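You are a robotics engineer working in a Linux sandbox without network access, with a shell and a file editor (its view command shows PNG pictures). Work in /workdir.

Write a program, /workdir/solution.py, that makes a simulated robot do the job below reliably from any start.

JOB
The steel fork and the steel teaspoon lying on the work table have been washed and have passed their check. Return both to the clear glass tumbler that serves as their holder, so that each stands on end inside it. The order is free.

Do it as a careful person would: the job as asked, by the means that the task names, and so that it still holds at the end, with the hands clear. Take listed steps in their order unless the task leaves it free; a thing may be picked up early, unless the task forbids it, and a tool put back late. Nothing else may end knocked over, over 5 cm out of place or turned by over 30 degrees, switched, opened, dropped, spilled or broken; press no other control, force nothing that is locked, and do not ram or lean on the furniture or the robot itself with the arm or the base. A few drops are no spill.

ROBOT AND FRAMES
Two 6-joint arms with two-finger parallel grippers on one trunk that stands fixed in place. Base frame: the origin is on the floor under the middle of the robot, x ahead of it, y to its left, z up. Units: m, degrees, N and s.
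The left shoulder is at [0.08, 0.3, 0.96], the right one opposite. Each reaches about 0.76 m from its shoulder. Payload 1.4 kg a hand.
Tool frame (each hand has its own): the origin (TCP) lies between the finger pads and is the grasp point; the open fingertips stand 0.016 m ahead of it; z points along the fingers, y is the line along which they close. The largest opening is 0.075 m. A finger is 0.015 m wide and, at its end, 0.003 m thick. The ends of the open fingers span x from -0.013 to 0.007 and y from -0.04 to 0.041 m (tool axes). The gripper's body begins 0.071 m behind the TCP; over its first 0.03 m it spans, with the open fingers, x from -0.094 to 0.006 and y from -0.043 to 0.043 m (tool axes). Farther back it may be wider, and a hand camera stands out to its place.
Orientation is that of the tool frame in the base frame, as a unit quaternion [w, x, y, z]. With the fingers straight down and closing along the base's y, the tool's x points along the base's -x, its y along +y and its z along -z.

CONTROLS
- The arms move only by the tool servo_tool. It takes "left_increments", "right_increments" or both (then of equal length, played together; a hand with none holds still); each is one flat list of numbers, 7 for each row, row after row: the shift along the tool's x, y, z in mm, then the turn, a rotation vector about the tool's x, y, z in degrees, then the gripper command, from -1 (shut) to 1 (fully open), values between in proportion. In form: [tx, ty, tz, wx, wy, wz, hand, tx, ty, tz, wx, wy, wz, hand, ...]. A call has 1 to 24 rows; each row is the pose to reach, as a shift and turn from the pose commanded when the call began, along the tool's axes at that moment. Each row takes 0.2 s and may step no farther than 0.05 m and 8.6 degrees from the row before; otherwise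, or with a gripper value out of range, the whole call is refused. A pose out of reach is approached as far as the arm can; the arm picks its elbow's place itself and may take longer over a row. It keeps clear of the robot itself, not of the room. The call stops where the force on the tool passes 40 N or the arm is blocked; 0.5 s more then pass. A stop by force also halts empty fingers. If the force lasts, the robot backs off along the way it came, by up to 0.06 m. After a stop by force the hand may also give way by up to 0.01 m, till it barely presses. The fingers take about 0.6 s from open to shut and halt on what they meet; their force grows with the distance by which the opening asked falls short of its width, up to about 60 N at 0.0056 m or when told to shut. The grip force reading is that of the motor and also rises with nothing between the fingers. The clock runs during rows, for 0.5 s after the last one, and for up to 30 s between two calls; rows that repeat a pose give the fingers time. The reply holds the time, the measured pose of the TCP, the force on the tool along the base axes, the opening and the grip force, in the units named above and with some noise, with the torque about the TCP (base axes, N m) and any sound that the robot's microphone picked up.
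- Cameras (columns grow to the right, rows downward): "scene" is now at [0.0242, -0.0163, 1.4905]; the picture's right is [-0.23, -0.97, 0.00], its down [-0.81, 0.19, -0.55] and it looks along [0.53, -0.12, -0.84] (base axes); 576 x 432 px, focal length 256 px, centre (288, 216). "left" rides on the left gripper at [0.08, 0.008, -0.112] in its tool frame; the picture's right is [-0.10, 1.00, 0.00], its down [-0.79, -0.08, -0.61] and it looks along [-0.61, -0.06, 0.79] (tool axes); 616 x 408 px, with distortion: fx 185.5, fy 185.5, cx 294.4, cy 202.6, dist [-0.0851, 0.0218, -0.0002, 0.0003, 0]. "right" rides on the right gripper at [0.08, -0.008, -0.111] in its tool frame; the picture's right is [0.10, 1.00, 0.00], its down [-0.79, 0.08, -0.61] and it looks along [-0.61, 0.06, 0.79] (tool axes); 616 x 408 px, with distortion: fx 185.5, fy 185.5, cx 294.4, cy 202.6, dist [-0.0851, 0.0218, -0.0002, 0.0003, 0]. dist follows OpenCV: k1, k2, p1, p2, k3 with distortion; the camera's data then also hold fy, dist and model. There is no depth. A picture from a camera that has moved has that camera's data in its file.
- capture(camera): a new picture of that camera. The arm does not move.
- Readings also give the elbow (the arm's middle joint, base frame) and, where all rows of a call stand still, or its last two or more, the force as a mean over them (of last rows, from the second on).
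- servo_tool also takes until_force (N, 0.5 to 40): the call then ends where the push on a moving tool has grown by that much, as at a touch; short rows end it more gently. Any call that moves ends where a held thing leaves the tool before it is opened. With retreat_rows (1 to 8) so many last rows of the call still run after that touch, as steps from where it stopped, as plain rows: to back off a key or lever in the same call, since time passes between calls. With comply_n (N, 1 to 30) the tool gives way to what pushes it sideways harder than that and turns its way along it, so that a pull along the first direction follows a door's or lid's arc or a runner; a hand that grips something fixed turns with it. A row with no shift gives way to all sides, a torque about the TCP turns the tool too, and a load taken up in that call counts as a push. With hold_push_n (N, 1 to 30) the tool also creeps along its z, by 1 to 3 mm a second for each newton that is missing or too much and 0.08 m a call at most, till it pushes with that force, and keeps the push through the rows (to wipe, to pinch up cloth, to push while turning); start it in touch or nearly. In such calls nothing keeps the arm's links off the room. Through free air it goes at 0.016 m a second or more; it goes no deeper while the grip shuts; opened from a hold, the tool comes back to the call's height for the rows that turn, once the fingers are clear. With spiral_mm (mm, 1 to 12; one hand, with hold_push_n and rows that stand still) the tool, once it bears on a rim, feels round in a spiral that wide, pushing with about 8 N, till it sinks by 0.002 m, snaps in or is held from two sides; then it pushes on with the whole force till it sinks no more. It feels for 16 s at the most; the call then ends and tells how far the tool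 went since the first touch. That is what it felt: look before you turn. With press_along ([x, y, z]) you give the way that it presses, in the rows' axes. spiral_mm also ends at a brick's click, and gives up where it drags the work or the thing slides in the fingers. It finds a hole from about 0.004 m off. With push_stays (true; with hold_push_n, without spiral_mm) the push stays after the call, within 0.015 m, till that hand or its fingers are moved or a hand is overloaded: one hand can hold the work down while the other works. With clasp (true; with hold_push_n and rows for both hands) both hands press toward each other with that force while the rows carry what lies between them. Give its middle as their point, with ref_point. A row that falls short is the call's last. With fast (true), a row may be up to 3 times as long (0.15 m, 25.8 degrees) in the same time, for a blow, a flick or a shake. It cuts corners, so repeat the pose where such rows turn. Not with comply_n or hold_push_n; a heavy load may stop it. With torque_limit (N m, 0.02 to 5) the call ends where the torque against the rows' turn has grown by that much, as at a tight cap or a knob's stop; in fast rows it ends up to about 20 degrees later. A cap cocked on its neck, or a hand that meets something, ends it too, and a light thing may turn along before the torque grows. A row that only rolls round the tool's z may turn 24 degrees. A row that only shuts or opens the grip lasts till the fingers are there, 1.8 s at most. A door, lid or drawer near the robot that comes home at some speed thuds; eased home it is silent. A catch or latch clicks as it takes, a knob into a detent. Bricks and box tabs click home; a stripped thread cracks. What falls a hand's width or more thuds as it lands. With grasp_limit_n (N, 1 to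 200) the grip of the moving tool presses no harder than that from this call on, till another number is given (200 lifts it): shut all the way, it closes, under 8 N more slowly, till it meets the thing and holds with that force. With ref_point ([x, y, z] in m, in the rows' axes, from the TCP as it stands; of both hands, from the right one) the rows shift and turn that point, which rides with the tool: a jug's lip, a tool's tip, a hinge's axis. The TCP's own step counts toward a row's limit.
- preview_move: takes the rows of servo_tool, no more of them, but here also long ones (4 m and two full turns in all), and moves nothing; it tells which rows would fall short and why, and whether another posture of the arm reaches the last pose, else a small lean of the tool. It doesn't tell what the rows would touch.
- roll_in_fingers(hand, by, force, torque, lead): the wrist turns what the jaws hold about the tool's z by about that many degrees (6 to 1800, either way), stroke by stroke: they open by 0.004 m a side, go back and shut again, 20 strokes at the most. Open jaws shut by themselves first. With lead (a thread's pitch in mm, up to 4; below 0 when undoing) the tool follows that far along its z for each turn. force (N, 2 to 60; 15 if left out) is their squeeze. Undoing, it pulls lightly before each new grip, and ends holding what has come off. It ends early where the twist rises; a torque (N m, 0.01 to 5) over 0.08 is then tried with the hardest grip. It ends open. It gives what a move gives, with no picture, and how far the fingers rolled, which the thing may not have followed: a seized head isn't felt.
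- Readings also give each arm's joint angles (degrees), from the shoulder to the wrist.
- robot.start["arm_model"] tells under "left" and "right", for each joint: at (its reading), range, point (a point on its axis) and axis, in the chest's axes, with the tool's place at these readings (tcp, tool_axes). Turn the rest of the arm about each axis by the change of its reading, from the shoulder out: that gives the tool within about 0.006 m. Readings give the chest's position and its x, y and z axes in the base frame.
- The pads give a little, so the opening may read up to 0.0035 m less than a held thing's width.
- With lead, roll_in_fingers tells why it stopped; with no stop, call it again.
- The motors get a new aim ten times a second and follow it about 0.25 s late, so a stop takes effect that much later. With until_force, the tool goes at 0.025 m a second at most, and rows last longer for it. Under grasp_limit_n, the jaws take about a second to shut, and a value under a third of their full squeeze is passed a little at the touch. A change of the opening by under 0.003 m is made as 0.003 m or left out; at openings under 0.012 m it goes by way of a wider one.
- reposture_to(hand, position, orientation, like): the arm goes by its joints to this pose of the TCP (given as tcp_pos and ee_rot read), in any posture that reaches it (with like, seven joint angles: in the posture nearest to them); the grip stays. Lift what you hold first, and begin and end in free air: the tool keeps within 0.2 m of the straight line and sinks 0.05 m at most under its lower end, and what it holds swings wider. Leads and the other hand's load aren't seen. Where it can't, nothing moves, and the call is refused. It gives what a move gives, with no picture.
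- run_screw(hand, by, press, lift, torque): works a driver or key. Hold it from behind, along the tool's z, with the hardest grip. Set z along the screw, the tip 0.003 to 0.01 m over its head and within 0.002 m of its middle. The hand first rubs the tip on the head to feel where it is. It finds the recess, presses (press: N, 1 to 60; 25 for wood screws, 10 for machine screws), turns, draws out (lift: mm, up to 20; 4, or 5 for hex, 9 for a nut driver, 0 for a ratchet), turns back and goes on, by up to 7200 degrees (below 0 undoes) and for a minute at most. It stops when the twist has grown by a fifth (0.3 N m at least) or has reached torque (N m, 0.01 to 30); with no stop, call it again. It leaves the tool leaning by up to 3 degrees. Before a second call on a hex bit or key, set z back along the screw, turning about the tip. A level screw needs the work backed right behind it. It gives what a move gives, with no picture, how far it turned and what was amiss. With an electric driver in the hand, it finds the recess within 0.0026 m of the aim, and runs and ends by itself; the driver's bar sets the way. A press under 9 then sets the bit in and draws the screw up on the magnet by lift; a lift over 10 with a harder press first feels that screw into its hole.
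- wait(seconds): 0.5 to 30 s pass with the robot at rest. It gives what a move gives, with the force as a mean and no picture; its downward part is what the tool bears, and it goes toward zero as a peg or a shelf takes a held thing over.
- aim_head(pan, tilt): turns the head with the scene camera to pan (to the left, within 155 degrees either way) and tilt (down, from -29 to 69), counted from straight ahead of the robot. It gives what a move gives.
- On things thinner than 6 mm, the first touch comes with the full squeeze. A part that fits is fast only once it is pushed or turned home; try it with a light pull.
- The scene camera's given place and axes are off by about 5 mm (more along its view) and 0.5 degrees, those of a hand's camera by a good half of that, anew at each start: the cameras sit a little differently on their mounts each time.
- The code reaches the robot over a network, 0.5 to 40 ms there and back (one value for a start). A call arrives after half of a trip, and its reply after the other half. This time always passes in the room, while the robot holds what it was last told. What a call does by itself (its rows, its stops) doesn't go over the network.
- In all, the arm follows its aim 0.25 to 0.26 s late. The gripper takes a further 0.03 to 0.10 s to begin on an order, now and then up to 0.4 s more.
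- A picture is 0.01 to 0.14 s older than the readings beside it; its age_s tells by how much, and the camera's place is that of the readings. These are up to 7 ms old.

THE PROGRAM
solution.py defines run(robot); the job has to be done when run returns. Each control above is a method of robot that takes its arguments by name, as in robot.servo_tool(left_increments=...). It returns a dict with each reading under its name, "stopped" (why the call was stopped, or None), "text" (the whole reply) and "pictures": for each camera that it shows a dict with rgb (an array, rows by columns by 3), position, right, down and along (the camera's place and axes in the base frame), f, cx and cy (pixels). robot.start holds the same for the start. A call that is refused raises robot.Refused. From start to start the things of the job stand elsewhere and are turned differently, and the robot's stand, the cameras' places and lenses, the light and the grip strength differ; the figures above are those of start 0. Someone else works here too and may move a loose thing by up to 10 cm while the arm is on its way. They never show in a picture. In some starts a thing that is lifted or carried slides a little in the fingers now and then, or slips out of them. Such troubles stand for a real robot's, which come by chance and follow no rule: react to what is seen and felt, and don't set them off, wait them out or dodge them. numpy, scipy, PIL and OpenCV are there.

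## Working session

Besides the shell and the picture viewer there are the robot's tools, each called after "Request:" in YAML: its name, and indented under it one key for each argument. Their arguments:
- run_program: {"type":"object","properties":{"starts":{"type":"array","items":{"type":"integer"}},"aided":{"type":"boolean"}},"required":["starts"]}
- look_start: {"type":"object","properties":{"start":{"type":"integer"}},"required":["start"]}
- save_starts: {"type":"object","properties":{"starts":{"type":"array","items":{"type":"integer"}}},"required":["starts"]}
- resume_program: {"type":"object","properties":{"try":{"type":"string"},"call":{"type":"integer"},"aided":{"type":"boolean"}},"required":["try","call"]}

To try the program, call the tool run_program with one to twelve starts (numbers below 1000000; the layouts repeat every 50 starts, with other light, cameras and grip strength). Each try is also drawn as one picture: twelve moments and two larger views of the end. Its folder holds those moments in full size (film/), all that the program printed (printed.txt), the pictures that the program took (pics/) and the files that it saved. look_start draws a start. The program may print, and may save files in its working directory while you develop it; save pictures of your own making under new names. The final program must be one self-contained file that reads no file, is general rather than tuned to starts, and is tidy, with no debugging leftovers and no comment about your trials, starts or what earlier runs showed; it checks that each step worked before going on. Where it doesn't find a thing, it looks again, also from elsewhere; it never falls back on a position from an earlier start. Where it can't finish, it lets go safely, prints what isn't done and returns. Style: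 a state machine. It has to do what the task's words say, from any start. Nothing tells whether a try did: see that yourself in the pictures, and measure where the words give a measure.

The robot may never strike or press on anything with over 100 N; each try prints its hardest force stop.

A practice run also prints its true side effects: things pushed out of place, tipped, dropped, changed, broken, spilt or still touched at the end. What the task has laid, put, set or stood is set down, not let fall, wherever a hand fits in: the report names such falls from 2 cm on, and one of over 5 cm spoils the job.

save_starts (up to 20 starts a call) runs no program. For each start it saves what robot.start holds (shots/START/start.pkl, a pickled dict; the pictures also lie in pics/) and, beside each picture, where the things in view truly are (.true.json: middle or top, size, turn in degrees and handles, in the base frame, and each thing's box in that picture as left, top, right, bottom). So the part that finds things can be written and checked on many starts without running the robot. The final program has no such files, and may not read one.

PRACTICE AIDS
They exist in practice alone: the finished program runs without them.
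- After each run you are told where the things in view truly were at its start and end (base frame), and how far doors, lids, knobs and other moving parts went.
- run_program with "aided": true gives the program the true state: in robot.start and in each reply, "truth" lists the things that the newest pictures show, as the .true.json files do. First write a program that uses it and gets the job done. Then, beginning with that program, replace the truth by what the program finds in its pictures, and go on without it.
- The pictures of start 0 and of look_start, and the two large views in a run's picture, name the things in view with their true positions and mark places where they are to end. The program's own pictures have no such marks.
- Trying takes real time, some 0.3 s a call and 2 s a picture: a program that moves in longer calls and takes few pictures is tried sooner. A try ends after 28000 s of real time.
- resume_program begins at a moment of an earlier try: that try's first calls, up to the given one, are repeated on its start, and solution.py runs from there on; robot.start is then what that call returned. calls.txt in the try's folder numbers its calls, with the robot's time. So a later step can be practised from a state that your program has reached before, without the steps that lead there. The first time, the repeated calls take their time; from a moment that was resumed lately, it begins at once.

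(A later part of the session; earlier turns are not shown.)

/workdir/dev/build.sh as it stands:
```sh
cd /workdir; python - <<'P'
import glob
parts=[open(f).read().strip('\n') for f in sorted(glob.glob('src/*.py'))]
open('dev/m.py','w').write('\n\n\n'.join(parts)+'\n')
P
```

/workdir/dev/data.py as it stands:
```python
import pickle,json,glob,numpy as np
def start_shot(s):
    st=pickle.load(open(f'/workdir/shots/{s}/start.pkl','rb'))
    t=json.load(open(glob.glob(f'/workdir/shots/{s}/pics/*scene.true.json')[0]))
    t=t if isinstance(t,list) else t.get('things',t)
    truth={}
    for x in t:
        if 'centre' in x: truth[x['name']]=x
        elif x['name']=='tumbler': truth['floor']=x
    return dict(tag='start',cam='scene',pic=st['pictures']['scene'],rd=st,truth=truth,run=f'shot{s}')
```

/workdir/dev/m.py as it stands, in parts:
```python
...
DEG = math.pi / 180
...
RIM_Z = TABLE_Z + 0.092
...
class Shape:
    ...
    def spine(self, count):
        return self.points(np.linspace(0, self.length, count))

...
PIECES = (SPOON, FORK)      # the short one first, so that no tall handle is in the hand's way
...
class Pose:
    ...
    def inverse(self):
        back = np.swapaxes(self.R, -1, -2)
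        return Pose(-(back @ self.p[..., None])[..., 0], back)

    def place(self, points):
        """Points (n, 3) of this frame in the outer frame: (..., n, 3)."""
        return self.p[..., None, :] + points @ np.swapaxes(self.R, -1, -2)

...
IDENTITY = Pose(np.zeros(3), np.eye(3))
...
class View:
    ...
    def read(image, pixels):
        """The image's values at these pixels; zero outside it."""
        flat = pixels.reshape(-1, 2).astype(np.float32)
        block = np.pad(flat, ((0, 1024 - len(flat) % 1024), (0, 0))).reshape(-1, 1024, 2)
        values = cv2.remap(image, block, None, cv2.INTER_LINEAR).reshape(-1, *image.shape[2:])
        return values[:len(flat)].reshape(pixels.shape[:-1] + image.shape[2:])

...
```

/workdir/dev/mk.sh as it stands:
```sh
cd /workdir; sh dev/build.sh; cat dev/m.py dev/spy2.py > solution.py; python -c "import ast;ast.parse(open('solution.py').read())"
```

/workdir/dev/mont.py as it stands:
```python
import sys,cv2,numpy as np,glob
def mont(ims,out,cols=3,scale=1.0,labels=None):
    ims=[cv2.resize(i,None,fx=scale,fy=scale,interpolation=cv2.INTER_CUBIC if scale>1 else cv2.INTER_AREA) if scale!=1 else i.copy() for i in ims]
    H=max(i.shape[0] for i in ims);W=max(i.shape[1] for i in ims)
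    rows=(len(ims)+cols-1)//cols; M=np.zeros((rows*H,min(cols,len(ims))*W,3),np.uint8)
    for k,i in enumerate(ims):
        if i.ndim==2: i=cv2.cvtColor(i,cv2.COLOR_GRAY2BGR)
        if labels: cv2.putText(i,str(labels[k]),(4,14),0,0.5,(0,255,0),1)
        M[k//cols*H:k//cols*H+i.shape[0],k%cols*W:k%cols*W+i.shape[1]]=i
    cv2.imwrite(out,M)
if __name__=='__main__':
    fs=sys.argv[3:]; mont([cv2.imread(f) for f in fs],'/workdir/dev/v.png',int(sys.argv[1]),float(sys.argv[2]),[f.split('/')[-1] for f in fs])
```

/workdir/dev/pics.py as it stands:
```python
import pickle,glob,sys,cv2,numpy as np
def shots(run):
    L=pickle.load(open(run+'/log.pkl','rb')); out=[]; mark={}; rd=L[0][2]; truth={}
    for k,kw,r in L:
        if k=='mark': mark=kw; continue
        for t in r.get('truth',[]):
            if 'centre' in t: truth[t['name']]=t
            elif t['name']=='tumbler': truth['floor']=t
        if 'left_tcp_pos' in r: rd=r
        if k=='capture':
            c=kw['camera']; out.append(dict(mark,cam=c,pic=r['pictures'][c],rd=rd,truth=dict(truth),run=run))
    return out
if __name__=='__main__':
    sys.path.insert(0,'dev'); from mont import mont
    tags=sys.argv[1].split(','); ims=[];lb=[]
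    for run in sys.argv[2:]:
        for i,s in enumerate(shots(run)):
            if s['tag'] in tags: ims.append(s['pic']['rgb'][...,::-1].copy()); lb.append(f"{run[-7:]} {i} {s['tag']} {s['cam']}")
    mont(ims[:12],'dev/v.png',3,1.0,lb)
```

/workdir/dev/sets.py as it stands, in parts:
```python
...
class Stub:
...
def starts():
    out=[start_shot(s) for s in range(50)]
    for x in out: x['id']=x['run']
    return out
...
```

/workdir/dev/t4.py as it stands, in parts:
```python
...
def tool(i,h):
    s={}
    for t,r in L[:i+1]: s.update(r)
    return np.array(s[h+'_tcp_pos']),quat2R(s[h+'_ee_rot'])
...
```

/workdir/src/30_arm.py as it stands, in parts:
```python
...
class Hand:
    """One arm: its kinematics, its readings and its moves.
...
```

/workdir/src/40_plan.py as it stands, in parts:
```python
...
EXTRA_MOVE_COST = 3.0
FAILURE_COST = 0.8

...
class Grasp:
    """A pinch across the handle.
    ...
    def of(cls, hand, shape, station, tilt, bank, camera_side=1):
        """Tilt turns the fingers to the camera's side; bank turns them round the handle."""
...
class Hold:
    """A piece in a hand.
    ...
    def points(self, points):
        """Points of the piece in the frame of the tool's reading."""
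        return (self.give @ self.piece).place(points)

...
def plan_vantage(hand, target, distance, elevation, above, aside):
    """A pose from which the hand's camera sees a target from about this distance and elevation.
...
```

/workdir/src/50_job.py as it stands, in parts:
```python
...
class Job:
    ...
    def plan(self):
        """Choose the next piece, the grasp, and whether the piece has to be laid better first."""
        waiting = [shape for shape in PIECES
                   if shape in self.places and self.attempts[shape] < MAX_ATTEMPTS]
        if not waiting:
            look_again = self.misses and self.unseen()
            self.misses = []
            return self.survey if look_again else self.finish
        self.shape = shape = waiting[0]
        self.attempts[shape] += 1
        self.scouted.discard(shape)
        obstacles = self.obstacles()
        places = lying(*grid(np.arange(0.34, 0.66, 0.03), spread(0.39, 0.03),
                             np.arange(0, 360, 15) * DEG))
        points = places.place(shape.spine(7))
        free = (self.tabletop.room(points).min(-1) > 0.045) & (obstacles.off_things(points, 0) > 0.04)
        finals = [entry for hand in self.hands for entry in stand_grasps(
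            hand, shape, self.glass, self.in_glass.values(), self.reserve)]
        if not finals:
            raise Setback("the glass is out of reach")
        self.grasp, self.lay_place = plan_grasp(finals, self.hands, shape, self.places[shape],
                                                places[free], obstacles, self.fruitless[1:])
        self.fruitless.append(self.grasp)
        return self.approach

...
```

```bash
cd /workdir && sed -i 's/self.fruitless\[1:\]/self.fruitless/' src/50_job.py && sed -i 's/^FAILURE_COST = 0.8/FAILURE_COST = 0.6/' src/40_plan.py && sh dev/mk.sh && cat > dev/sum2.sh <<'P'
for d in "$@"; do python - "$d" <<'Q'
import re,sys
d=sys.argv[1]; t=open(d+'/trace.txt').read()
f=lambda p: re.findall(p,t)
print(d[5:],'near',' '.join(x[1:] for x in f(r'find_near \w+ (\S+)')),'| rim',' '.join(x[1:] for x in f(r'sight_rim (\S+)')),'| rel',[(g,e.split(),z) for g,e,z in f(r'release call \d+ t \d+ gap (\S+) true-model\S+ \[(.*?)\] z \[(\S+),')].__repr__().replace("'",''),'| scouts',len(f('\nscout')),'| stand',' '.join(x for x in f(r'find_standing \w+ (\S+)')[-3:]))
Q
done
P
```

```text
(no output)
```

Request:
run_program:
  starts: [65,67,68,69,71,72,73,74,75,76,77,79]
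  aided: true

```text
start 65: the program ran to its end; ended at 176 s after 91 calls; force stops 0; side effects: none; picture: runs/020_start65/film.png
truly, at the start (base frame, m): fork middle [0.427, 0.056, 0.911], turned -72.0 degrees; tumbler top [0.761, -0.084, 0.912], turned 2.0 degrees; teaspoon middle [0.595, -0.109, 0.907], turned 42.0 degrees; cutlery drawer middle [0.556, 0.077, 0.768], slid to 0.0 (shut 0.0, open 0.34); utensil drawer middle [0.556, -0.5, 0.768], slid to 0.0 (shut 0.0, open 0.34)
truly, at the end (base frame, m): fork middle [0.791, -0.072, 0.99], turned -160.0 degrees; tumbler top [0.762, -0.083, 0.912], turned 4.0 degrees; teaspoon middle [0.791, -0.083, 0.976], turned 133.0 degrees; utensil drawer middle [0.556, -0.5, 0.768], slid to 0.0 (shut 0.0, open 0.34)
truly, parts that move: cutlery drawer slides from 0 (shut) to 340 (open) mm: 0 at the start, 0 to 0 on the way, 0 at the end; utensil drawer slides from 0 (shut) to 340 (open) mm: 0 at the start, 0 to 0 on the way, 0 at the end; wire clamp lever turns from 0 (shut) to 155 (open) degrees: -0 at the start, -0 to -0 on the way, -0 at the end; wooden jar lid turns from 0 (shut) to 125 (open) degrees: -0 at the start, -0 to -0 on the way, -0 at the end; wire clamp loop turns from 0 (shut) to 235 (open) degrees: -0.3 at the start, -0.3 to -0.3 on the way, -0.3 at the end; wire clamp bow slides from 0 (shut) to 9 (open) mm: 1.5 at the start, 1.5 to 1.5 on the way, 1.5 at the end
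The teaspoon stands in the glass.
The fork stands in the glass.

start 67: the program ran to its end; ended at 266 s after 136 calls; force stops 0; side effects: none; picture: runs/020_start67/film.png
truly, at the start (base frame, m): fork middle [0.451, 0.126, 0.911], turned 48.0 degrees; tumbler top [0.753, -0.033, 0.912], turned -25.0 degrees; teaspoon middle [0.458, -0.1, 0.907], turned 61.0 degrees; utensil drawer middle [0.506, -0.5, 0.768], slid to 0.0 (shut 0.0, open 0.34); cutlery drawer middle [0.506, 0.077, 0.768], slid to 0.0 (shut 0.0, open 0.34)
truly, at the end (base frame, m): fork middle [0.781, -0.046, 0.99], turned 158.0 degrees; tumbler top [0.753, -0.033, 0.912], turned -24.0 degrees; teaspoon middle [0.781, -0.039, 0.975], turned -142.0 degrees; utensil drawer middle [0.506, -0.5, 0.768], slid to 0.0 (shut 0.0, open 0.34)
truly, parts that move: utensil drawer slides from 0 (shut) to 340 (open) mm: 0 at the start, 0 to 0 on the way, 0 at the end; cutlery drawer slides from 0 (shut) to 340 (open) mm: 0 at the start, 0 to 0 on the way, 0 at the end; wire clamp lever turns from 0 (shut) to 155 (open) degrees: -0 at the start, -0 to -0 on the way, -0 at the end; wire clamp bow slides from 0 (shut) to 9 (open) mm: 1.5 at the start, 1.5 to 1.5 on the way, 1.5 at the end; wooden jar lid turns from 0 (shut) to 125 (open) degrees: -0 at the start, -0 to -0 on the way, -0 at the end; wire clamp loop turns from 0 (shut) to 235 (open) degrees: -0.3 at the start, -0.3 to -0.3 on the way, -0.3 at the end
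Setback in step 'lay': the right hand was stopped: stopped in row 6 (right hand): the held thing left the tool; the commanded pose is now the measured one
Setback in step 'pinch': the right hand was stopped: stopped in row 7 (right hand): the held thing left the tool; the commanded pose is now the measured one
The teaspoon stands in the glass.
The fork stands in the glass.

start 68: the program ran to its end; ended at 390 s after 201 calls; force stops 0; side effects: none; picture: runs/020_start68/film.png
truly, at the start (base frame, m): fork middle [0.59, 0.122, 0.911], turned 13.0 degrees; tumbler top [0.768, -0.087, 0.912], turned 160.0 degrees; teaspoon middle [0.576, -0.116, 0.907], turned -16.0 degrees; cutlery drawer middle [0.556, 0.077, 0.768], slid to 0.0 (shut 0.0, open 0.34); utensil drawer middle [0.556, -0.5, 0.768], slid to 0.0 (shut 0.0, open 0.34)
truly, at the end (base frame, m): fork middle [0.793, -0.083, 0.995], turned -167.0 degrees; tumbler top [0.768, -0.087, 0.912], turned 160.0 degrees; teaspoon middle [0.795, -0.079, 0.976], turned -175.0 degrees; utensil drawer middle [0.556, -0.5, 0.768], slid to 0.0 (shut 0.0, open 0.34)
truly, parts that move: cutlery drawer slides from 0 (shut) to 340 (open) mm: 0 at the start, 0 to 0 on the way, 0 at the end; utensil drawer slides from 0 (shut) to 340 (open) mm: 0 at the start, 0 to 0 on the way, 0 at the end; wire clamp lever turns from 0 (shut) to 155 (open) degrees: -0 at the start, -0 to -0 on the way, -0 at the end; wooden jar lid turns from 0 (shut) to 125 (open) degrees: -0 at the start, -0 to -0 on the way, -0 at the end; wire clamp bow slides from 0 (shut) to 9 (open) mm: 1.5 at the start, 1.5 to 1.5 on the way, 1.5 at the end; wire clamp loop turns from 0 (shut) to 235 (open) degrees: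 -0.3 at the start, -0.3 to -0.3 on the way, -0.3 at the end
Setback in step 'lay': the right hand was stopped: stopped in row 9 (right hand): the held thing left the tool; the commanded pose is now the measured one
Setback in step 'pinch': the right hand was stopped: stopped in row 10 (right hand): the held thing left the tool; the commanded pose is now the measured one
Setback in step 'sight': the right hand was stopped: stopped in row 6 (right hand): the held thing left the tool; the commanded pose is now the measured one
Setback in step 'sight': the right hand was stopped: stopped in row 7 (right hand): the held thing left the tool; the commanded pose is now the measured one
Setback in step 'pinch': the right hand was stopped: stopped in row 7 (right hand): the held thing left the tool; the commanded pose is now the measured one
The teaspoon stands in the glass.
The fork stands in the glass.

start 69: the program ran to its end; ended at 109 s after 69 calls; force stops 0; side effects: none; picture: runs/020_start69/film.png
truly, at the start (base frame, m): fork middle [0.352, 0.159, 0.911], turned 92.0 degrees; tumbler top [0.554, 0.038, 0.912], turned -55.0 degrees; teaspoon middle [0.437, -0.23, 0.907], turned -144.0 degrees; tumbler middle [0.554, 0.038, 0.946], turned -55.0 degrees; utensil drawer middle [0.506, -0.5, 0.768], slid to 0.0 (shut 0.0, open 0.34); cutlery drawer middle [0.506, 0.077, 0.768], slid to 0.0 (shut 0.0, open 0.34)
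truly, at the end (base frame, m): fork middle [0.578, 0.019, 0.99], turned 141.0 degrees; tumbler top [0.554, 0.038, 0.912], turned -55.0 degrees; teaspoon middle [0.577, 0.061, 0.979], turned -139.0 degrees; utensil drawer middle [0.506, -0.5, 0.768], slid to 0.0 (shut 0.0, open 0.34)
truly, parts that move: utensil drawer slides from 0 (shut) to 340 (open) mm: 0 at the start, 0 to 0 on the way, 0 at the end; cutlery drawer slides from 0 (shut) to 340 (open) mm: 0 at the start, 0 to 0 on the way, 0 at the end; wire clamp lever turns from 0 (shut) to 155 (open) degrees: -0 at the start, -0 to -0 on the way, -0 at the end; wire clamp bow slides from 0 (shut) to 9 (open) mm: 1.5 at the start, 1.5 to 1.5 on the way, 1.5 at the end; wooden jar lid turns from 0 (shut) to 125 (open) degrees: -0 at the start, -0 to -0 on the way, -0 at the end; wire clamp loop turns from 0 (shut) to 235 (open) degrees: -0.3 at the start, -0.3 to -0.3 on the way, -0.3 at the end
The teaspoon stands in the glass.
The fork stands in the glass.

start 71: the program ran to its end; ended at 165 s after 97 calls; force stops 0; side effects: none; picture: runs/020_start71/film.png
truly, at the start (base frame, m): fork middle [0.386, 0.151, 0.911], turned 138.0 degrees; tumbler top [0.569, -0.063, 0.912], turned -38.0 degrees; teaspoon middle [0.416, -0.069, 0.907], turned -82.0 degrees; utensil drawer middle [0.506, -0.5, 0.768], slid to 0.0 (shut 0.0, open 0.34); cutlery drawer middle [0.506, 0.077, 0.768], slid to 0.0 (shut 0.0, open 0.34)
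truly, at the end (base frame, m): fork middle [0.598, -0.075, 0.992], turned 146.0 degrees; teaspoon middle [0.579, -0.077, 0.969], turned 160.0 degrees; utensil drawer middle [0.506, -0.5, 0.768], slid to 0.0 (shut 0.0, open 0.34)
truly, parts that move: utensil drawer slides from 0 (shut) to 340 (open) mm: 0 at the start, 0 to 0 on the way, 0 at the end; cutlery drawer slides from 0 (shut) to 340 (open) mm: 0 at the start, 0 to 0 on the way, 0 at the end; wire clamp lever turns from 0 (shut) to 155 (open) degrees: -0 at the start, -0 to -0 on the way, -0 at the end; wire clamp bow slides from 0 (shut) to 9 (open) mm: 1.5 at the start, 1.5 to 1.5 on the way, 1.5 at the end; wooden jar lid turns from 0 (shut) to 125 (open) degrees: -0 at the start, -0 to -0 on the way, -0 at the end
Setback in step 'pinch': the teaspoon has rolled in the fingers
Setback in step 'pinch': the left hand was stopped: stopped in row 6 (left hand): the held thing left the tool; the commanded pose is now the measured one
The teaspoon stands in the glass.
The fork stands in the glass.

start 72: the program ran to its end; ended at 132 s after 74 calls; force stops 0; side effects: none; picture: runs/020_start72/film.png
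truly, at the start (base frame, m): fork middle [0.489, 0.14, 0.911], turned 57.0 degrees; tumbler top [0.695, -0.025, 0.912], turned -89.0 degrees; teaspoon middle [0.532, -0.255, 0.907], turned 83.0 degrees; cutlery drawer middle [0.556, 0.077, 0.768], slid to 0.0 (shut 0.0, open 0.34); utensil drawer middle [0.556, -0.5, 0.768], slid to 0.0 (shut 0.0, open 0.34)
truly, at the end (base frame, m): fork middle [0.726, -0.039, 0.991], turned 153.0 degrees; tumbler top [0.696, -0.028, 0.912], turned -92.0 degrees; teaspoon middle [0.706, -0.02, 0.967], turned -144.0 degrees; utensil drawer middle [0.556, -0.5, 0.768], slid to 0.0 (shut 0.0, open 0.34)
truly, parts that move: cutlery drawer slides from 0 (shut) to 340 (open) mm: 0 at the start, 0 to 0 on the way, 0 at the end; utensil drawer slides from 0 (shut) to 340 (open) mm: 0 at the start, 0 to 0 on the way, 0 at the end; wire clamp lever turns from 0 (shut) to 155 (open) degrees: -0 at the start, -0 to -0 on the way, -0 at the end; wooden jar lid turns from 0 (shut) to 125 (open) degrees: -0 at the start, -0 to -0 on the way, -0 at the end; wire clamp loop turns from 0 (shut) to 235 (open) degrees: -0.3 at the start, -0.3 to -0.3 on the way, -0.3 at the end; wire clamp bow slides from 0 (shut) to 9 (open) mm: 1.5 at the start, 1.5 to 1.5 on the way, 1.5 at the end
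The teaspoon stands in the glass.
The fork stands in the glass.

start 73: the program ran to its end; ended at 103 s after 63 calls; force stops 0; side effects: none; picture: runs/020_start73/film.png
truly, at the start (base frame, m): fork middle [0.415, 0.218, 0.911], turned -91.0 degrees; tumbler top [0.6, -0.061, 0.912], turned -38.0 degrees; teaspoon middle [0.402, -0.137, 0.907], turned 140.0 degrees; cutlery drawer middle [0.506, 0.127, 0.768], slid to 0.0 (shut 0.0, open 0.34); utensil drawer middle [0.506, -0.45, 0.768], slid to 0.0 (shut 0.0, open 0.34)
truly, at the end (base frame, m): fork middle [0.625, -0.079, 0.99], turned 146.0 degrees; teaspoon middle [0.628, -0.069, 0.976], turned -145.0 degrees; utensil drawer middle [0.506, -0.45, 0.768], slid to 0.0 (shut 0.0, open 0.34)
truly, parts that move: cutlery drawer slides from 0 (shut) to 340 (open) mm: 0 at the start, 0 to 0 on the way, 0 at the end; utensil drawer slides from 0 (shut) to 340 (open) mm: 0 at the start, 0 to 0 on the way, 0 at the end; wire clamp lever turns from 0 (shut) to 155 (open) degrees: -0 at the start, -0 to -0 on the way, -0 at the end; wire clamp bow slides from 0 (shut) to 9 (open) mm: 1.5 at the start, 1.5 to 1.5 on the way, 1.5 at the end; wooden jar lid turns from 0 (shut) to 125 (open) degrees: -0 at the start, -0 to -0 on the way, -0 at the end
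The teaspoon stands in the glass.
The fork stands in the glass.

start 74: the program ran to its end; ended at 159 s after 85 calls; force stops 0; side effects: none; picture: runs/020_start74/film.png
truly, at the start (base frame, m): fork middle [0.474, 0.24, 0.911], turned -117.0 degrees; tumbler top [0.735, -0.014, 0.912], turned 119.0 degrees; teaspoon middle [0.581, -0.108, 0.907], turned 15.0 degrees; utensil drawer middle [0.606, -0.45, 0.768], slid to 0.0 (shut 0.0, open 0.34); cutlery drawer middle [0.606, 0.127, 0.768], slid to 0.0 (shut 0.0, open 0.34)
truly, at the end (base frame, m): fork middle [0.76, -0.034, 0.992], turned 148.0 degrees; tumbler top [0.735, -0.014, 0.912], turned 120.0 degrees; teaspoon middle [0.762, -0.014, 0.974], turned -129.0 degrees
truly, parts that move: utensil drawer slides from 0 (shut) to 340 (open) mm: 0 at the start, 0 to 0 on the way, 0 at the end; cutlery drawer slides from 0 (shut) to 340 (open) mm: 0 at the start, 0 to 0 on the way, 0 at the end; wire clamp lever turns from 0 (shut) to 155 (open) degrees: -0 at the start, -0 to -0 on the way, -0 at the end; wooden jar lid turns from 0 (shut) to 125 (open) degrees: -0 at the start, -0 to -0 on the way, -0 at the end; wire clamp loop turns from 0 (shut) to 235 (open) degrees: -0.3 at the start, -0.3 to -0.3 on the way, -0.3 at the end; wire clamp bow slides from 0 (shut) to 9 (open) mm: 1.5 at the start, 1.5 to 1.5 on the way, 1.5 at the end
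The teaspoon stands in the glass.
The fork stands in the glass.

start 75: the program ran to its end; ended at 121 s after 69 calls; force stops 0; side effects: none; picture: runs/020_start75/film.png
truly, at the start (base frame, m): fork middle [0.413, 0.244, 0.911], turned 142.0 degrees; tumbler top [0.723, 0.047, 0.912], turned 74.0 degrees; teaspoon middle [0.327, -0.149, 0.907], turned -79.0 degrees; utensil drawer middle [0.506, -0.5, 0.768], slid to 0.0 (shut 0.0, open 0.34); cutlery drawer middle [0.506, 0.077, 0.768], slid to 0.0 (shut 0.0, open 0.34)
truly, at the end (base frame, m): fork middle [0.75, 0.032, 0.99], turned 150.0 degrees; tumbler top [0.723, 0.047, 0.912], turned 74.0 degrees; teaspoon middle [0.751, 0.039, 0.975], turned -146.0 degrees; utensil drawer middle [0.506, -0.5, 0.768], slid to 0.0 (shut 0.0, open 0.34)
truly, parts that move: utensil drawer slides from 0 (shut) to 340 (open) mm: 0 at the start, 0 to 0 on the way, 0 at the end; cutlery drawer slides from 0 (shut) to 340 (open) mm: 0 at the start, 0 to 0 on the way, 0 at the end; wire clamp bow slides from 0 (shut) to 9 (open) mm: 1.5 at the start, 1.5 to 1.5 on the way, 1.5 at the end; wire clamp lever turns from 0 (shut) to 155 (open) degrees: -0 at the start, -0 to -0 on the way, -0 at the end; wooden jar lid turns from 0 (shut) to 125 (open) degrees: -0 at the start, -0 to -0 on the way, -0 at the end
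Setback in step 'approach': the fork is not where it was seen
The teaspoon stands in the glass.
The fork stands in the glass.

start 76: the program ran to its end; ended at 140 s after 74 calls; force stops 0; side effects: none; picture: runs/020_start76/film.png
truly, at the start (base frame, m): fork middle [0.382, 0.09, 0.911], turned 41.0 degrees; tumbler top [0.585, 0.145, 0.912], turned 121.0 degrees; teaspoon middle [0.347, -0.104, 0.907], turned -90.0 degrees; tumbler middle [0.585, 0.145, 0.946], turned 121.0 degrees; cutlery drawer middle [0.506, 0.127, 0.768], slid to 0.0 (shut 0.0, open 0.34); utensil drawer middle [0.506, -0.45, 0.768], slid to 0.0 (shut 0.0, open 0.34)
truly, at the end (base frame, m): fork middle [0.614, 0.133, 0.991], turned 159.0 degrees; tumbler top [0.585, 0.145, 0.912], turned 122.0 degrees; teaspoon middle [0.614, 0.142, 0.976], turned -136.0 degrees; utensil drawer middle [0.506, -0.45, 0.768], slid to 0.0 (shut 0.0, open 0.34)
truly, parts that move: cutlery drawer slides from 0 (shut) to 340 (open) mm: 0 at the start, 0 to 0 on the way, 0 at the end; utensil drawer slides from 0 (shut) to 340 (open) mm: 0 at the start, 0 to 0 on the way, 0 at the end
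Setback in step 'approach': the fork is not where it was seen
The teaspoon stands in the glass.
The fork stands in the glass.

start 77: the program ran to its end; ended at 123 s after 67 calls; force stops 0; side effects: none; picture: runs/020_start77/film.png
truly, at the start (base frame, m): fork middle [0.434, 0.225, 0.911], turned -167.0 degrees; tumbler top [0.735, -0.077, 0.912], turned 104.0 degrees; teaspoon middle [0.479, -0.144, 0.907], turned 124.0 degrees; utensil drawer middle [0.506, -0.55, 0.768], slid to 0.0 (shut 0.0, open 0.34); cutlery drawer middle [0.506, 0.027, 0.768], slid to 0.0 (shut 0.0, open 0.34)
truly, at the end (base frame, m): fork middle [0.762, -0.092, 0.99], turned 149.0 degrees; tumbler top [0.735, -0.077, 0.912], turned 104.0 degrees; teaspoon middle [0.765, -0.064, 0.98], turned -173.0 degrees; utensil drawer middle [0.506, -0.55, 0.768], slid to 0.0 (shut 0.0, open 0.34)
truly, parts that move: utensil drawer slides from 0 (shut) to 340 (open) mm: 0 at the start, 0 to 0 on the way, 0 at the end; cutlery drawer slides from 0 (shut) to 340 (open) mm: 0 at the start, 0 to 0 on the way, 0 at the end; wire clamp lever turns from 0 (shut) to 155 (open) degrees: -0 at the start, -0 to -0 on the way, -0 at the end; wire clamp bow slides from 0 (shut) to 9 (open) mm: 1.5 at the start, 1.5 to 1.5 on the way, 1.5 at the end; wooden jar lid turns from 0 (shut) to 125 (open) degrees: -0 at the start, -0 to -0 on the way, -0 at the end
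The teaspoon stands in the glass.
The fork stands in the glass.

start 79: the program ran to its end; ended at 128 s after 68 calls; force stops 0; side effects: none; picture: runs/020_start79/film.png
truly, at the start (base frame, m): fork middle [0.492, 0.087, 0.911], turned -124.0 degrees; tumbler top [0.706, -0.109, 0.912], turned -27.0 degrees; teaspoon middle [0.446, -0.126, 0.907], turned -144.0 degrees; utensil drawer middle [0.606, -0.5, 0.768], slid to 0.0 (shut 0.0, open 0.34); cutlery drawer middle [0.606, 0.077, 0.768], slid to 0.0 (shut 0.0, open 0.34); tumbler middle [0.706, -0.109, 0.946], turned -27.0 degrees
truly, at the end (base frame, m): fork middle [0.727, -0.132, 0.99], turned 133.0 degrees; tumbler top [0.706, -0.109, 0.912], turned -27.0 degrees; teaspoon middle [0.731, -0.124, 0.976], turned -164.0 degrees
truly, parts that move: utensil drawer slides from 0 (shut) to 340 (open) mm: 0 at the start, 0 to 0 on the way, 0 at the end; cutlery drawer slides from 0 (shut) to 340 (open) mm: 0 at the start, 0 to 0 on the way, 0 at the end; wire clamp lever turns from 0 (shut) to 155 (open) degrees: -0 at the start, -0 to -0 on the way, -0 at the end; wooden jar lid turns from 0 (shut) to 125 (open) degrees: -0 at the start, -0 to -0 on the way, -0 at the end; wire clamp loop turns from 0 (shut) to 235 (open) degrees: -0.3 at the start, -0.3 to -0.3 on the way, -0.3 at the end; wire clamp bow slides from 0 (shut) to 9 (open) mm: 1.5 at the start, 1.5 to 1.5 on the way, 1.5 at the end
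Setback in step 'approach': the teaspoon is not where it was seen
The teaspoon stands in the glass.
The fork stands in the glass.
```

```bash
cd /workdir && sh dev/sum2.sh runs/020*; grep -h -E "^END" runs/019*/trace.txt runs/020*/trace.txt | sed 's/array//g' | cut -c1-150
```

```text
020_start65 near .50 .56 .56 .65 .67 .77 .71 .80 .79 | rim .67 .61 | rel [(5.9, [-3, 4, 1], 0.909), (7.7, [-1, 1, 4], 0.913)] | scouts 0 | stand 0.47 0.56 0.31
020_start67 near .81 .81 .76 .82 .77 .66 .81 .67 .86 .78 .93 .91 .90 | rim .78 .88 .73 .70 | rel [(6.5, [-5, 6, 1], 0.914), (7.9, [-9, -5, -1], 0.91)] | scouts 1 | stand 0.26 0.44 0.17
020_start68 near .67 .68 .73 .81 .72 .68 .71 .71 .86 .84 .77 .74 .79 .84 .83 .83 .92 .88 .78 .74 .88 .77 | rim .86 .85 | rel [(6.2, [1, -4, -1], 0.909), (8.1, [-2, -3, 1], 0.932)] | scouts 0 | stand 0.34 0.57 -0.01
020_start69 near .86 .72 .74 .87 .88 | rim .95 .94 | rel [(6.5, [-1, 4, -2], 0.912), (8.4, [2, -1, 0], 0.91)] | scouts 0 | stand 0.45 0.58 0.48
020_start71 near .81 .77 .83 .75 .91 .89 .80 .87 | rim .74 .91 | rel [(1.6, [1, 2, 2], 0.914), (7.9, [1, -1, 4], 0.912)] | scouts 0 | stand 0.34 0.43 -0.00
020_start72 near .44 .76 .82 .81 .89 .84 | rim .84 .48 .45 .59 | rel [(6.2, [1, -1, -2], 0.912), (8.2, [10, -6, -2], 0.912)] | scouts 0 | stand 0.37 0.45 0.31
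020_start73 near .90 .88 .76 .75 | rim .86 .93 | rel [(6.3, [-10, 3, 7], 0.918), (8.0, [0, -2, 1], 0.909)] | scouts 0 | stand 0.37 0.58 0.23
020_start74 near .70 .56 .81 .70 .87 .81 | rim .81 .79 | rel [(6.3, [-4, -6, 0], 0.911), (7.6, [1, -3, 2], 0.909)] | scouts 0 | stand 0.37 0.45 0.30
020_start75 near .86 .83 0.25 .78 .81 | rim .82 .82 | rel [(6.2, [-5, -3, 1], 0.914), (7.6, [-7, 3, 5], 0.911)] | scouts 0 | stand 0.30 0.56 0.23
020_start76 near .89 .81 0.18 .71 .90 | rim .81 .93 .78 | rel [(6.6, [-3, 4, 0], 0.911), (8.4, [-3, -1, -1], 0.914)] | scouts 1 | stand 0.52 0.42 0.30
020_start77 near .54 .86 .88 .81 .70 | rim .82 .68 | rel [(6.4, [2, 6, 5], 0.914), (8.4, [0, 0, -3], 0.912)] | scouts 0 | stand 0.43 0.52 0.41
020_start79 near 0.15 .84 .75 .92 .85 | rim .91 .77 | rel [(6.3, [-6, 4, 0], 0.913), (7.9, [2, 2, -2], 0.91)] | scouts 0 | stand 0.44 0.55 0.33
END 119 209.1 [('fork', ([23, 24,  1]), [0.902, 1.083], 60), ('teaspoon', ([ 21,   2, -21]), [0.904, 1.038], 68)]
END 66 105.2 [('fork', ([ 23, -20,  -2]), [0.902, 1.078], 58), ('teaspoon', ([ 25, -14, -17]), [0.906, 1.045], 72)]
END 85 138.8 [('fork', ([30, -7, -2]), [0.902, 1.078], 58), ('teaspoon', ([ 28,   6, -16]), [0.906, 1.046], 80)]
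END 67 117.8 [('fork', ([ 29, -12,  -2]), [0.902, 1.079], 58), ('teaspoon', ([ 30,  -4, -15]), [0.907, 1.047], 73)]
END 120 213.4 [('fork', ([ 27, -15,  -2]), [0.902, 1.079], 58), ('teaspoon', ([ 27, -11, -17]), [0.906, 1.045], 73)]
END 83 142.2 [('fork', ([ 27, -11,   0]), [0.902, 1.082], 60), ('teaspoon', ([ 27, -10, -17]), [0.906, 1.044], 70)]
END 113 184.4 [('fork', ([ 17, -27,  -1]), [0.902, 1.081], 59), ('teaspoon', ([ 25,   8, -19]), [0.905, 1.042], 74)]
END 121 210.1 [('fork', ([ 29, -13,  -2]), [0.902, 1.078], 58), ('teaspoon', ([ 29,  -5, -17]), [0.905, 1.045], 76)]
END 82 138.9 [('fork', ([30, -6, -1]), [0.902, 1.079], 58), ('teaspoon', ([ 29,  -2, -16]), [0.906, 1.046], 74)]
END 64 105.6 [('fork', ([ 29, -13,  -1]), [0.902, 1.08], 59), ('teaspoon', ([  9,   9, -25]), [0.907, 1.028], 54)]
END 285 578.5 [('fork', ([-330,   82,  -81]), [0.9, 0.922], 0), ('teaspoon', ([ 13,   3, -24]), [0.906, 1.029], 54)]
END 93 161.7 [('fork', ([25, 19, -1]), [0.902, 1.08], 59), ('teaspoon', ([ 21,  -8, -20]), [0.904, 1.04], 79)]
END 91 176.2 [('fork', ([29, 11, -2]), [0.902, 1.079], 58), ('teaspoon', ([ 29,   0, -16]), [0.906, 1.045], 71)]
END 136 266.0 [('fork', ([ 28, -13,  -2]), [0.902, 1.078], 58), ('teaspoon', ([ 28,  -6, -17]), [0.905, 1.045], 73)]
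END 201 389.6 [('fork', ([25,  4,  3]), [0.903, 1.087], 63), ('teaspoon', ([ 27,   8, -16]), [0.908, 1.044], 68)]
END 69 108.5 [('fork', ([ 24, -19,  -2]), [0.902, 1.079], 58), ('teaspoon', ([ 23,  23, -13]), [0.909, 1.049], 76)]
END 97 165.4 [('fork', ([ 29, -12,   0]), [0.902, 1.082], 60), ('teaspoon', ([ 10, -14, -23]), [0.906, 1.031], 56)]
END 74 131.8 [('fork', ([ 30, -11,  -1]), [0.902, 1.08], 59), ('teaspoon', ([ 10,   8, -25]), [0.906, 1.028], 54)]
END 63 103.1 [('fork', ([ 25, -18,  -2]), [0.902, 1.078], 58), ('teaspoon', ([ 28,  -8, -16]), [0.906, 1.046], 77)]
END 85 159.2 [('fork', ([ 25, -20,   0]), [0.902, 1.082], 59), ('teaspoon', ([ 27,   0, -18]), [0.905, 1.043], 76)]
END 69 121.4 [('fork', ([ 27, -15,  -2]), [0.902, 1.078], 58), ('teaspoon', ([ 28,  -8, -17]), [0.905, 1.045], 74)]
END 74 140.2 [('fork', ([ 29, -12,  -1]), [0.902, 1.08], 58), ('teaspoon', ([ 29,  -3, -16]), [0.906, 1.046], 72)]
END 67 123.1 [('fork', ([ 27, -15,  -2]), [0.902, 1.079], 58), ('teaspoon', ([ 30,  13, -12]), [0.909, 1.05], 77)]
END 68 127.6 [('fork', ([ 21, -23,  -2]), [0.902, 1.079], 58), ('teaspoon', ([ 25, -15, -16]), [0.906, 1.046], 73)]
```

```bash
cd /workdir && python - <<'P'
import pickle,glob,numpy as np
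for run in sorted(glob.glob('runs/01[4-9]*')+glob.glob('runs/02*')):
    L=[e for e in pickle.load(open(run+'/log.pkl','rb')) if e[0]!='mark']; tclose=None; T={}
    for i,(k,kw,r) in enumerate(L):
        for t in r.get('truth',[]):
            if 'centre' in t: T[t['name']]=t
        if 'grasp_limit_n' in kw: tclose=r['time']; before={n:T[n]['centre'] for n in('fork','teaspoon') if n in T}
        if k=='servo_tool' and r['stopped'] and 'left the tool' in r['stopped']:
            h='left' if 'left_increments' in kw else 'right'
            T2=dict(T)
            for k2,_,r2 in L[i:i+8]:
                for t in r2.get('truth',[]):
                    if 'centre' in t: T2[t['name']]=t
                if k2=='capture': break
            n=max(before,key=lambda n:np.linalg.norm(np.subtract(before[n],T2[n]['centre'])))
            print(run[5:],i,n,f"{r['time']-tclose:.1f}s tcp",np.round(r[h+'_tcp_pos'],2),'from',before[n][:2],'landed',T2[n]['centre'],T2[n]['tilt'],r.get('heard'))
P
cd dev; python - <<'P'
from sets import *
st=pickle.load(open('/workdir/shots/0/start.pkl','rb'))
hands=[Hand(Stub(st),n) for n in('left','right')]; out=[]
for s in starts():
    g=np.r_[s['truth']['floor']['top'][:2],RIM_Z]; dr=[t for n,t in s['truth'].items() if 'drawer' in n]
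    if not dr: continue
    edge=dr[0]['centre'][0]-0.226
    for h in hands:
        for sh in PIECES:
            hold=Hold(h,sh,sh.stand_at,Grasp.of(h,sh,sh.stand_at,-7*DEG,0).tool.inverse(),IDENTITY)
            p=plan_vantage(h,g,0.225,32*DEG,4*DEG,h.side*26*DEG); q=p.place(hold.points(sh.spine(3)))
            out.append((round(q[:,0].min()-edge,3),round(q[:,2].min(),3),s['id'],h.name,sh.name,g[:2]))
print(*sorted(out,key=lambda o:o[0])[:6],sep='\n')
P
```

```text
014_start50 25 teaspoon 2.7s tcp [ 0.46 -0.26  0.96] from [0.461, -0.286] landed [0.465, -0.282, 0.907] 13 None
014_start50 69 fork 4.5s tcp [ 0.46 -0.05  1.02] from [0.432, -0.012] landed [0.474, -0.05, 0.911] 0 None
(np.float64(0.052), np.float64(1.014), 'shot49', 'right', 'fork', array([0.588, 0.108]))
(np.float64(0.065), np.float64(1.022), 'shot49', 'left', 'fork', array([0.588, 0.108]))
(np.float64(0.071), np.float64(1.033), 'shot49', 'right', 'teaspoon', array([0.588, 0.108]))
(np.float64(0.093), np.float64(1.038), 'shot49', 'left', 'teaspoon', array([0.588, 0.108]))
(np.float64(0.109), np.float64(1.013), 'shot0', 'left', 'fork', array([ 0.61 , -0.175]))
(np.float64(0.111), np.float64(1.019), 'shot14', 'right', 'fork', array([0.549, 0.105]))Traceback (most recent call last):
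  File "<stdin>", line 3, in <module>
FileNotFoundError: [Errno 2] No such file or directory: 'runs/016_start58/log.pkl'
```

```bash
cd /workdir && cat > dev/slips.py <<'P'
import pickle,glob,sys,os,numpy as np
for run in sys.argv[1:]:
    if not os.path.exists(run+'/log.pkl'): continue
    L=[e for e in pickle.load(open(run+'/log.pkl','rb')) if e[0]!='mark']; tclose=None; T={}
    for i,(k,kw,r) in enumerate(L):
        for t in r.get('truth',[]):
            if 'centre' in t: T[t['name']]=t
        if 'grasp_limit_n' in kw: tclose=r['time']; before={n:T[n]['centre'] for n in('fork','teaspoon') if n in T}
        if k=='servo_tool' and r['stopped'] and 'left the tool' in r['stopped']:
            h='left' if 'left_increments' in kw else 'right'
            T2=dict(T)
            for k2,_,r2 in L[i:i+12]:
                for t in r2.get('truth',[]):
                    if 'centre' in t: T2[t['name']]=t
                if k2=='capture': break
            n=max(before,key=lambda n:np.linalg.norm(np.subtract(before[n],T2[n]['centre'])))
            print(run[5:],i,n,f"{r['time']-tclose:.1f}s tcp",np.round(r[h+'_tcp_pos'],2),'from',before[n][:2],'landed',T2[n]['centre'],T2[n]['tilt'],r.get('heard'))
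P
python dev/slips.py runs/01[5-9]* runs/02*
```

```text
018_start91 17 teaspoon 2.2s tcp [ 0.43 -0.14  0.95] from [0.436, -0.135] landed [0.434, -0.142, 0.907] 18 None
019_start51 75 fork 2.3s tcp [ 0.43 -0.01  0.94] from [0.432, -0.028] landed [0.431, -0.028, 0.911] 0 None
019_start59 40 teaspoon 6.8s tcp [0.57 0.08 1.1 ] from [0.473, -0.203] landed [0.632, 0.075, 0.907] 18 thud
019_start61 21 teaspoon 3.7s tcp [ 0.46 -0.11  1.02] from [0.444, -0.14] landed [0.462, -0.137, 0.907] 5 None
019_start62 73 fork 4.5s tcp [0.52 0.1  0.99] from [0.489, 0.144] landed [0.503, 0.121, 0.911] 0 None
019_start63 49 fork 3.9s tcp [0.46 0.09 1.  ] from [0.412, 0.077] landed [0.45, 0.085, 0.911] 0 None
020_start67 16 teaspoon 4.0s tcp [ 0.43 -0.16  0.95] from [0.456, -0.099] landed [0.429, -0.147, 0.907] 0 None
020_start67 37 teaspoon 2.3s tcp [ 0.5  -0.1   0.94] from [0.499, -0.089] landed [0.503, -0.096, 0.907] 18 None
020_start68 18 teaspoon 4.4s tcp [ 0.52 -0.12  0.96] from [0.576, -0.117] landed [0.536, -0.126, 0.907] 18 None
020_start68 31 teaspoon 3.2s tcp [ 0.53 -0.12  0.95] from [0.537, -0.125] landed [0.528, -0.117, 0.907] 13 None
020_start68 117 fork 4.0s tcp [0.47 0.02 0.99] from [0.404, 0.012] landed [0.44, 0.004, 0.911] 0 None
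020_start68 134 fork 6.0s tcp [0.5  0.03 0.99] from [0.443, 0.003] landed [0.483, 0.035, 0.911] 0 None
020_start68 167 fork 2.5s tcp [0.43 0.02 0.95] from [0.427, -0.008] landed [0.429, -0.004, 0.911] 0 None
020_start71 66 fork 2.5s tcp [0.4  0.14 0.95] from [0.385, 0.15] landed [0.386, 0.147, 0.911] 0 None
```

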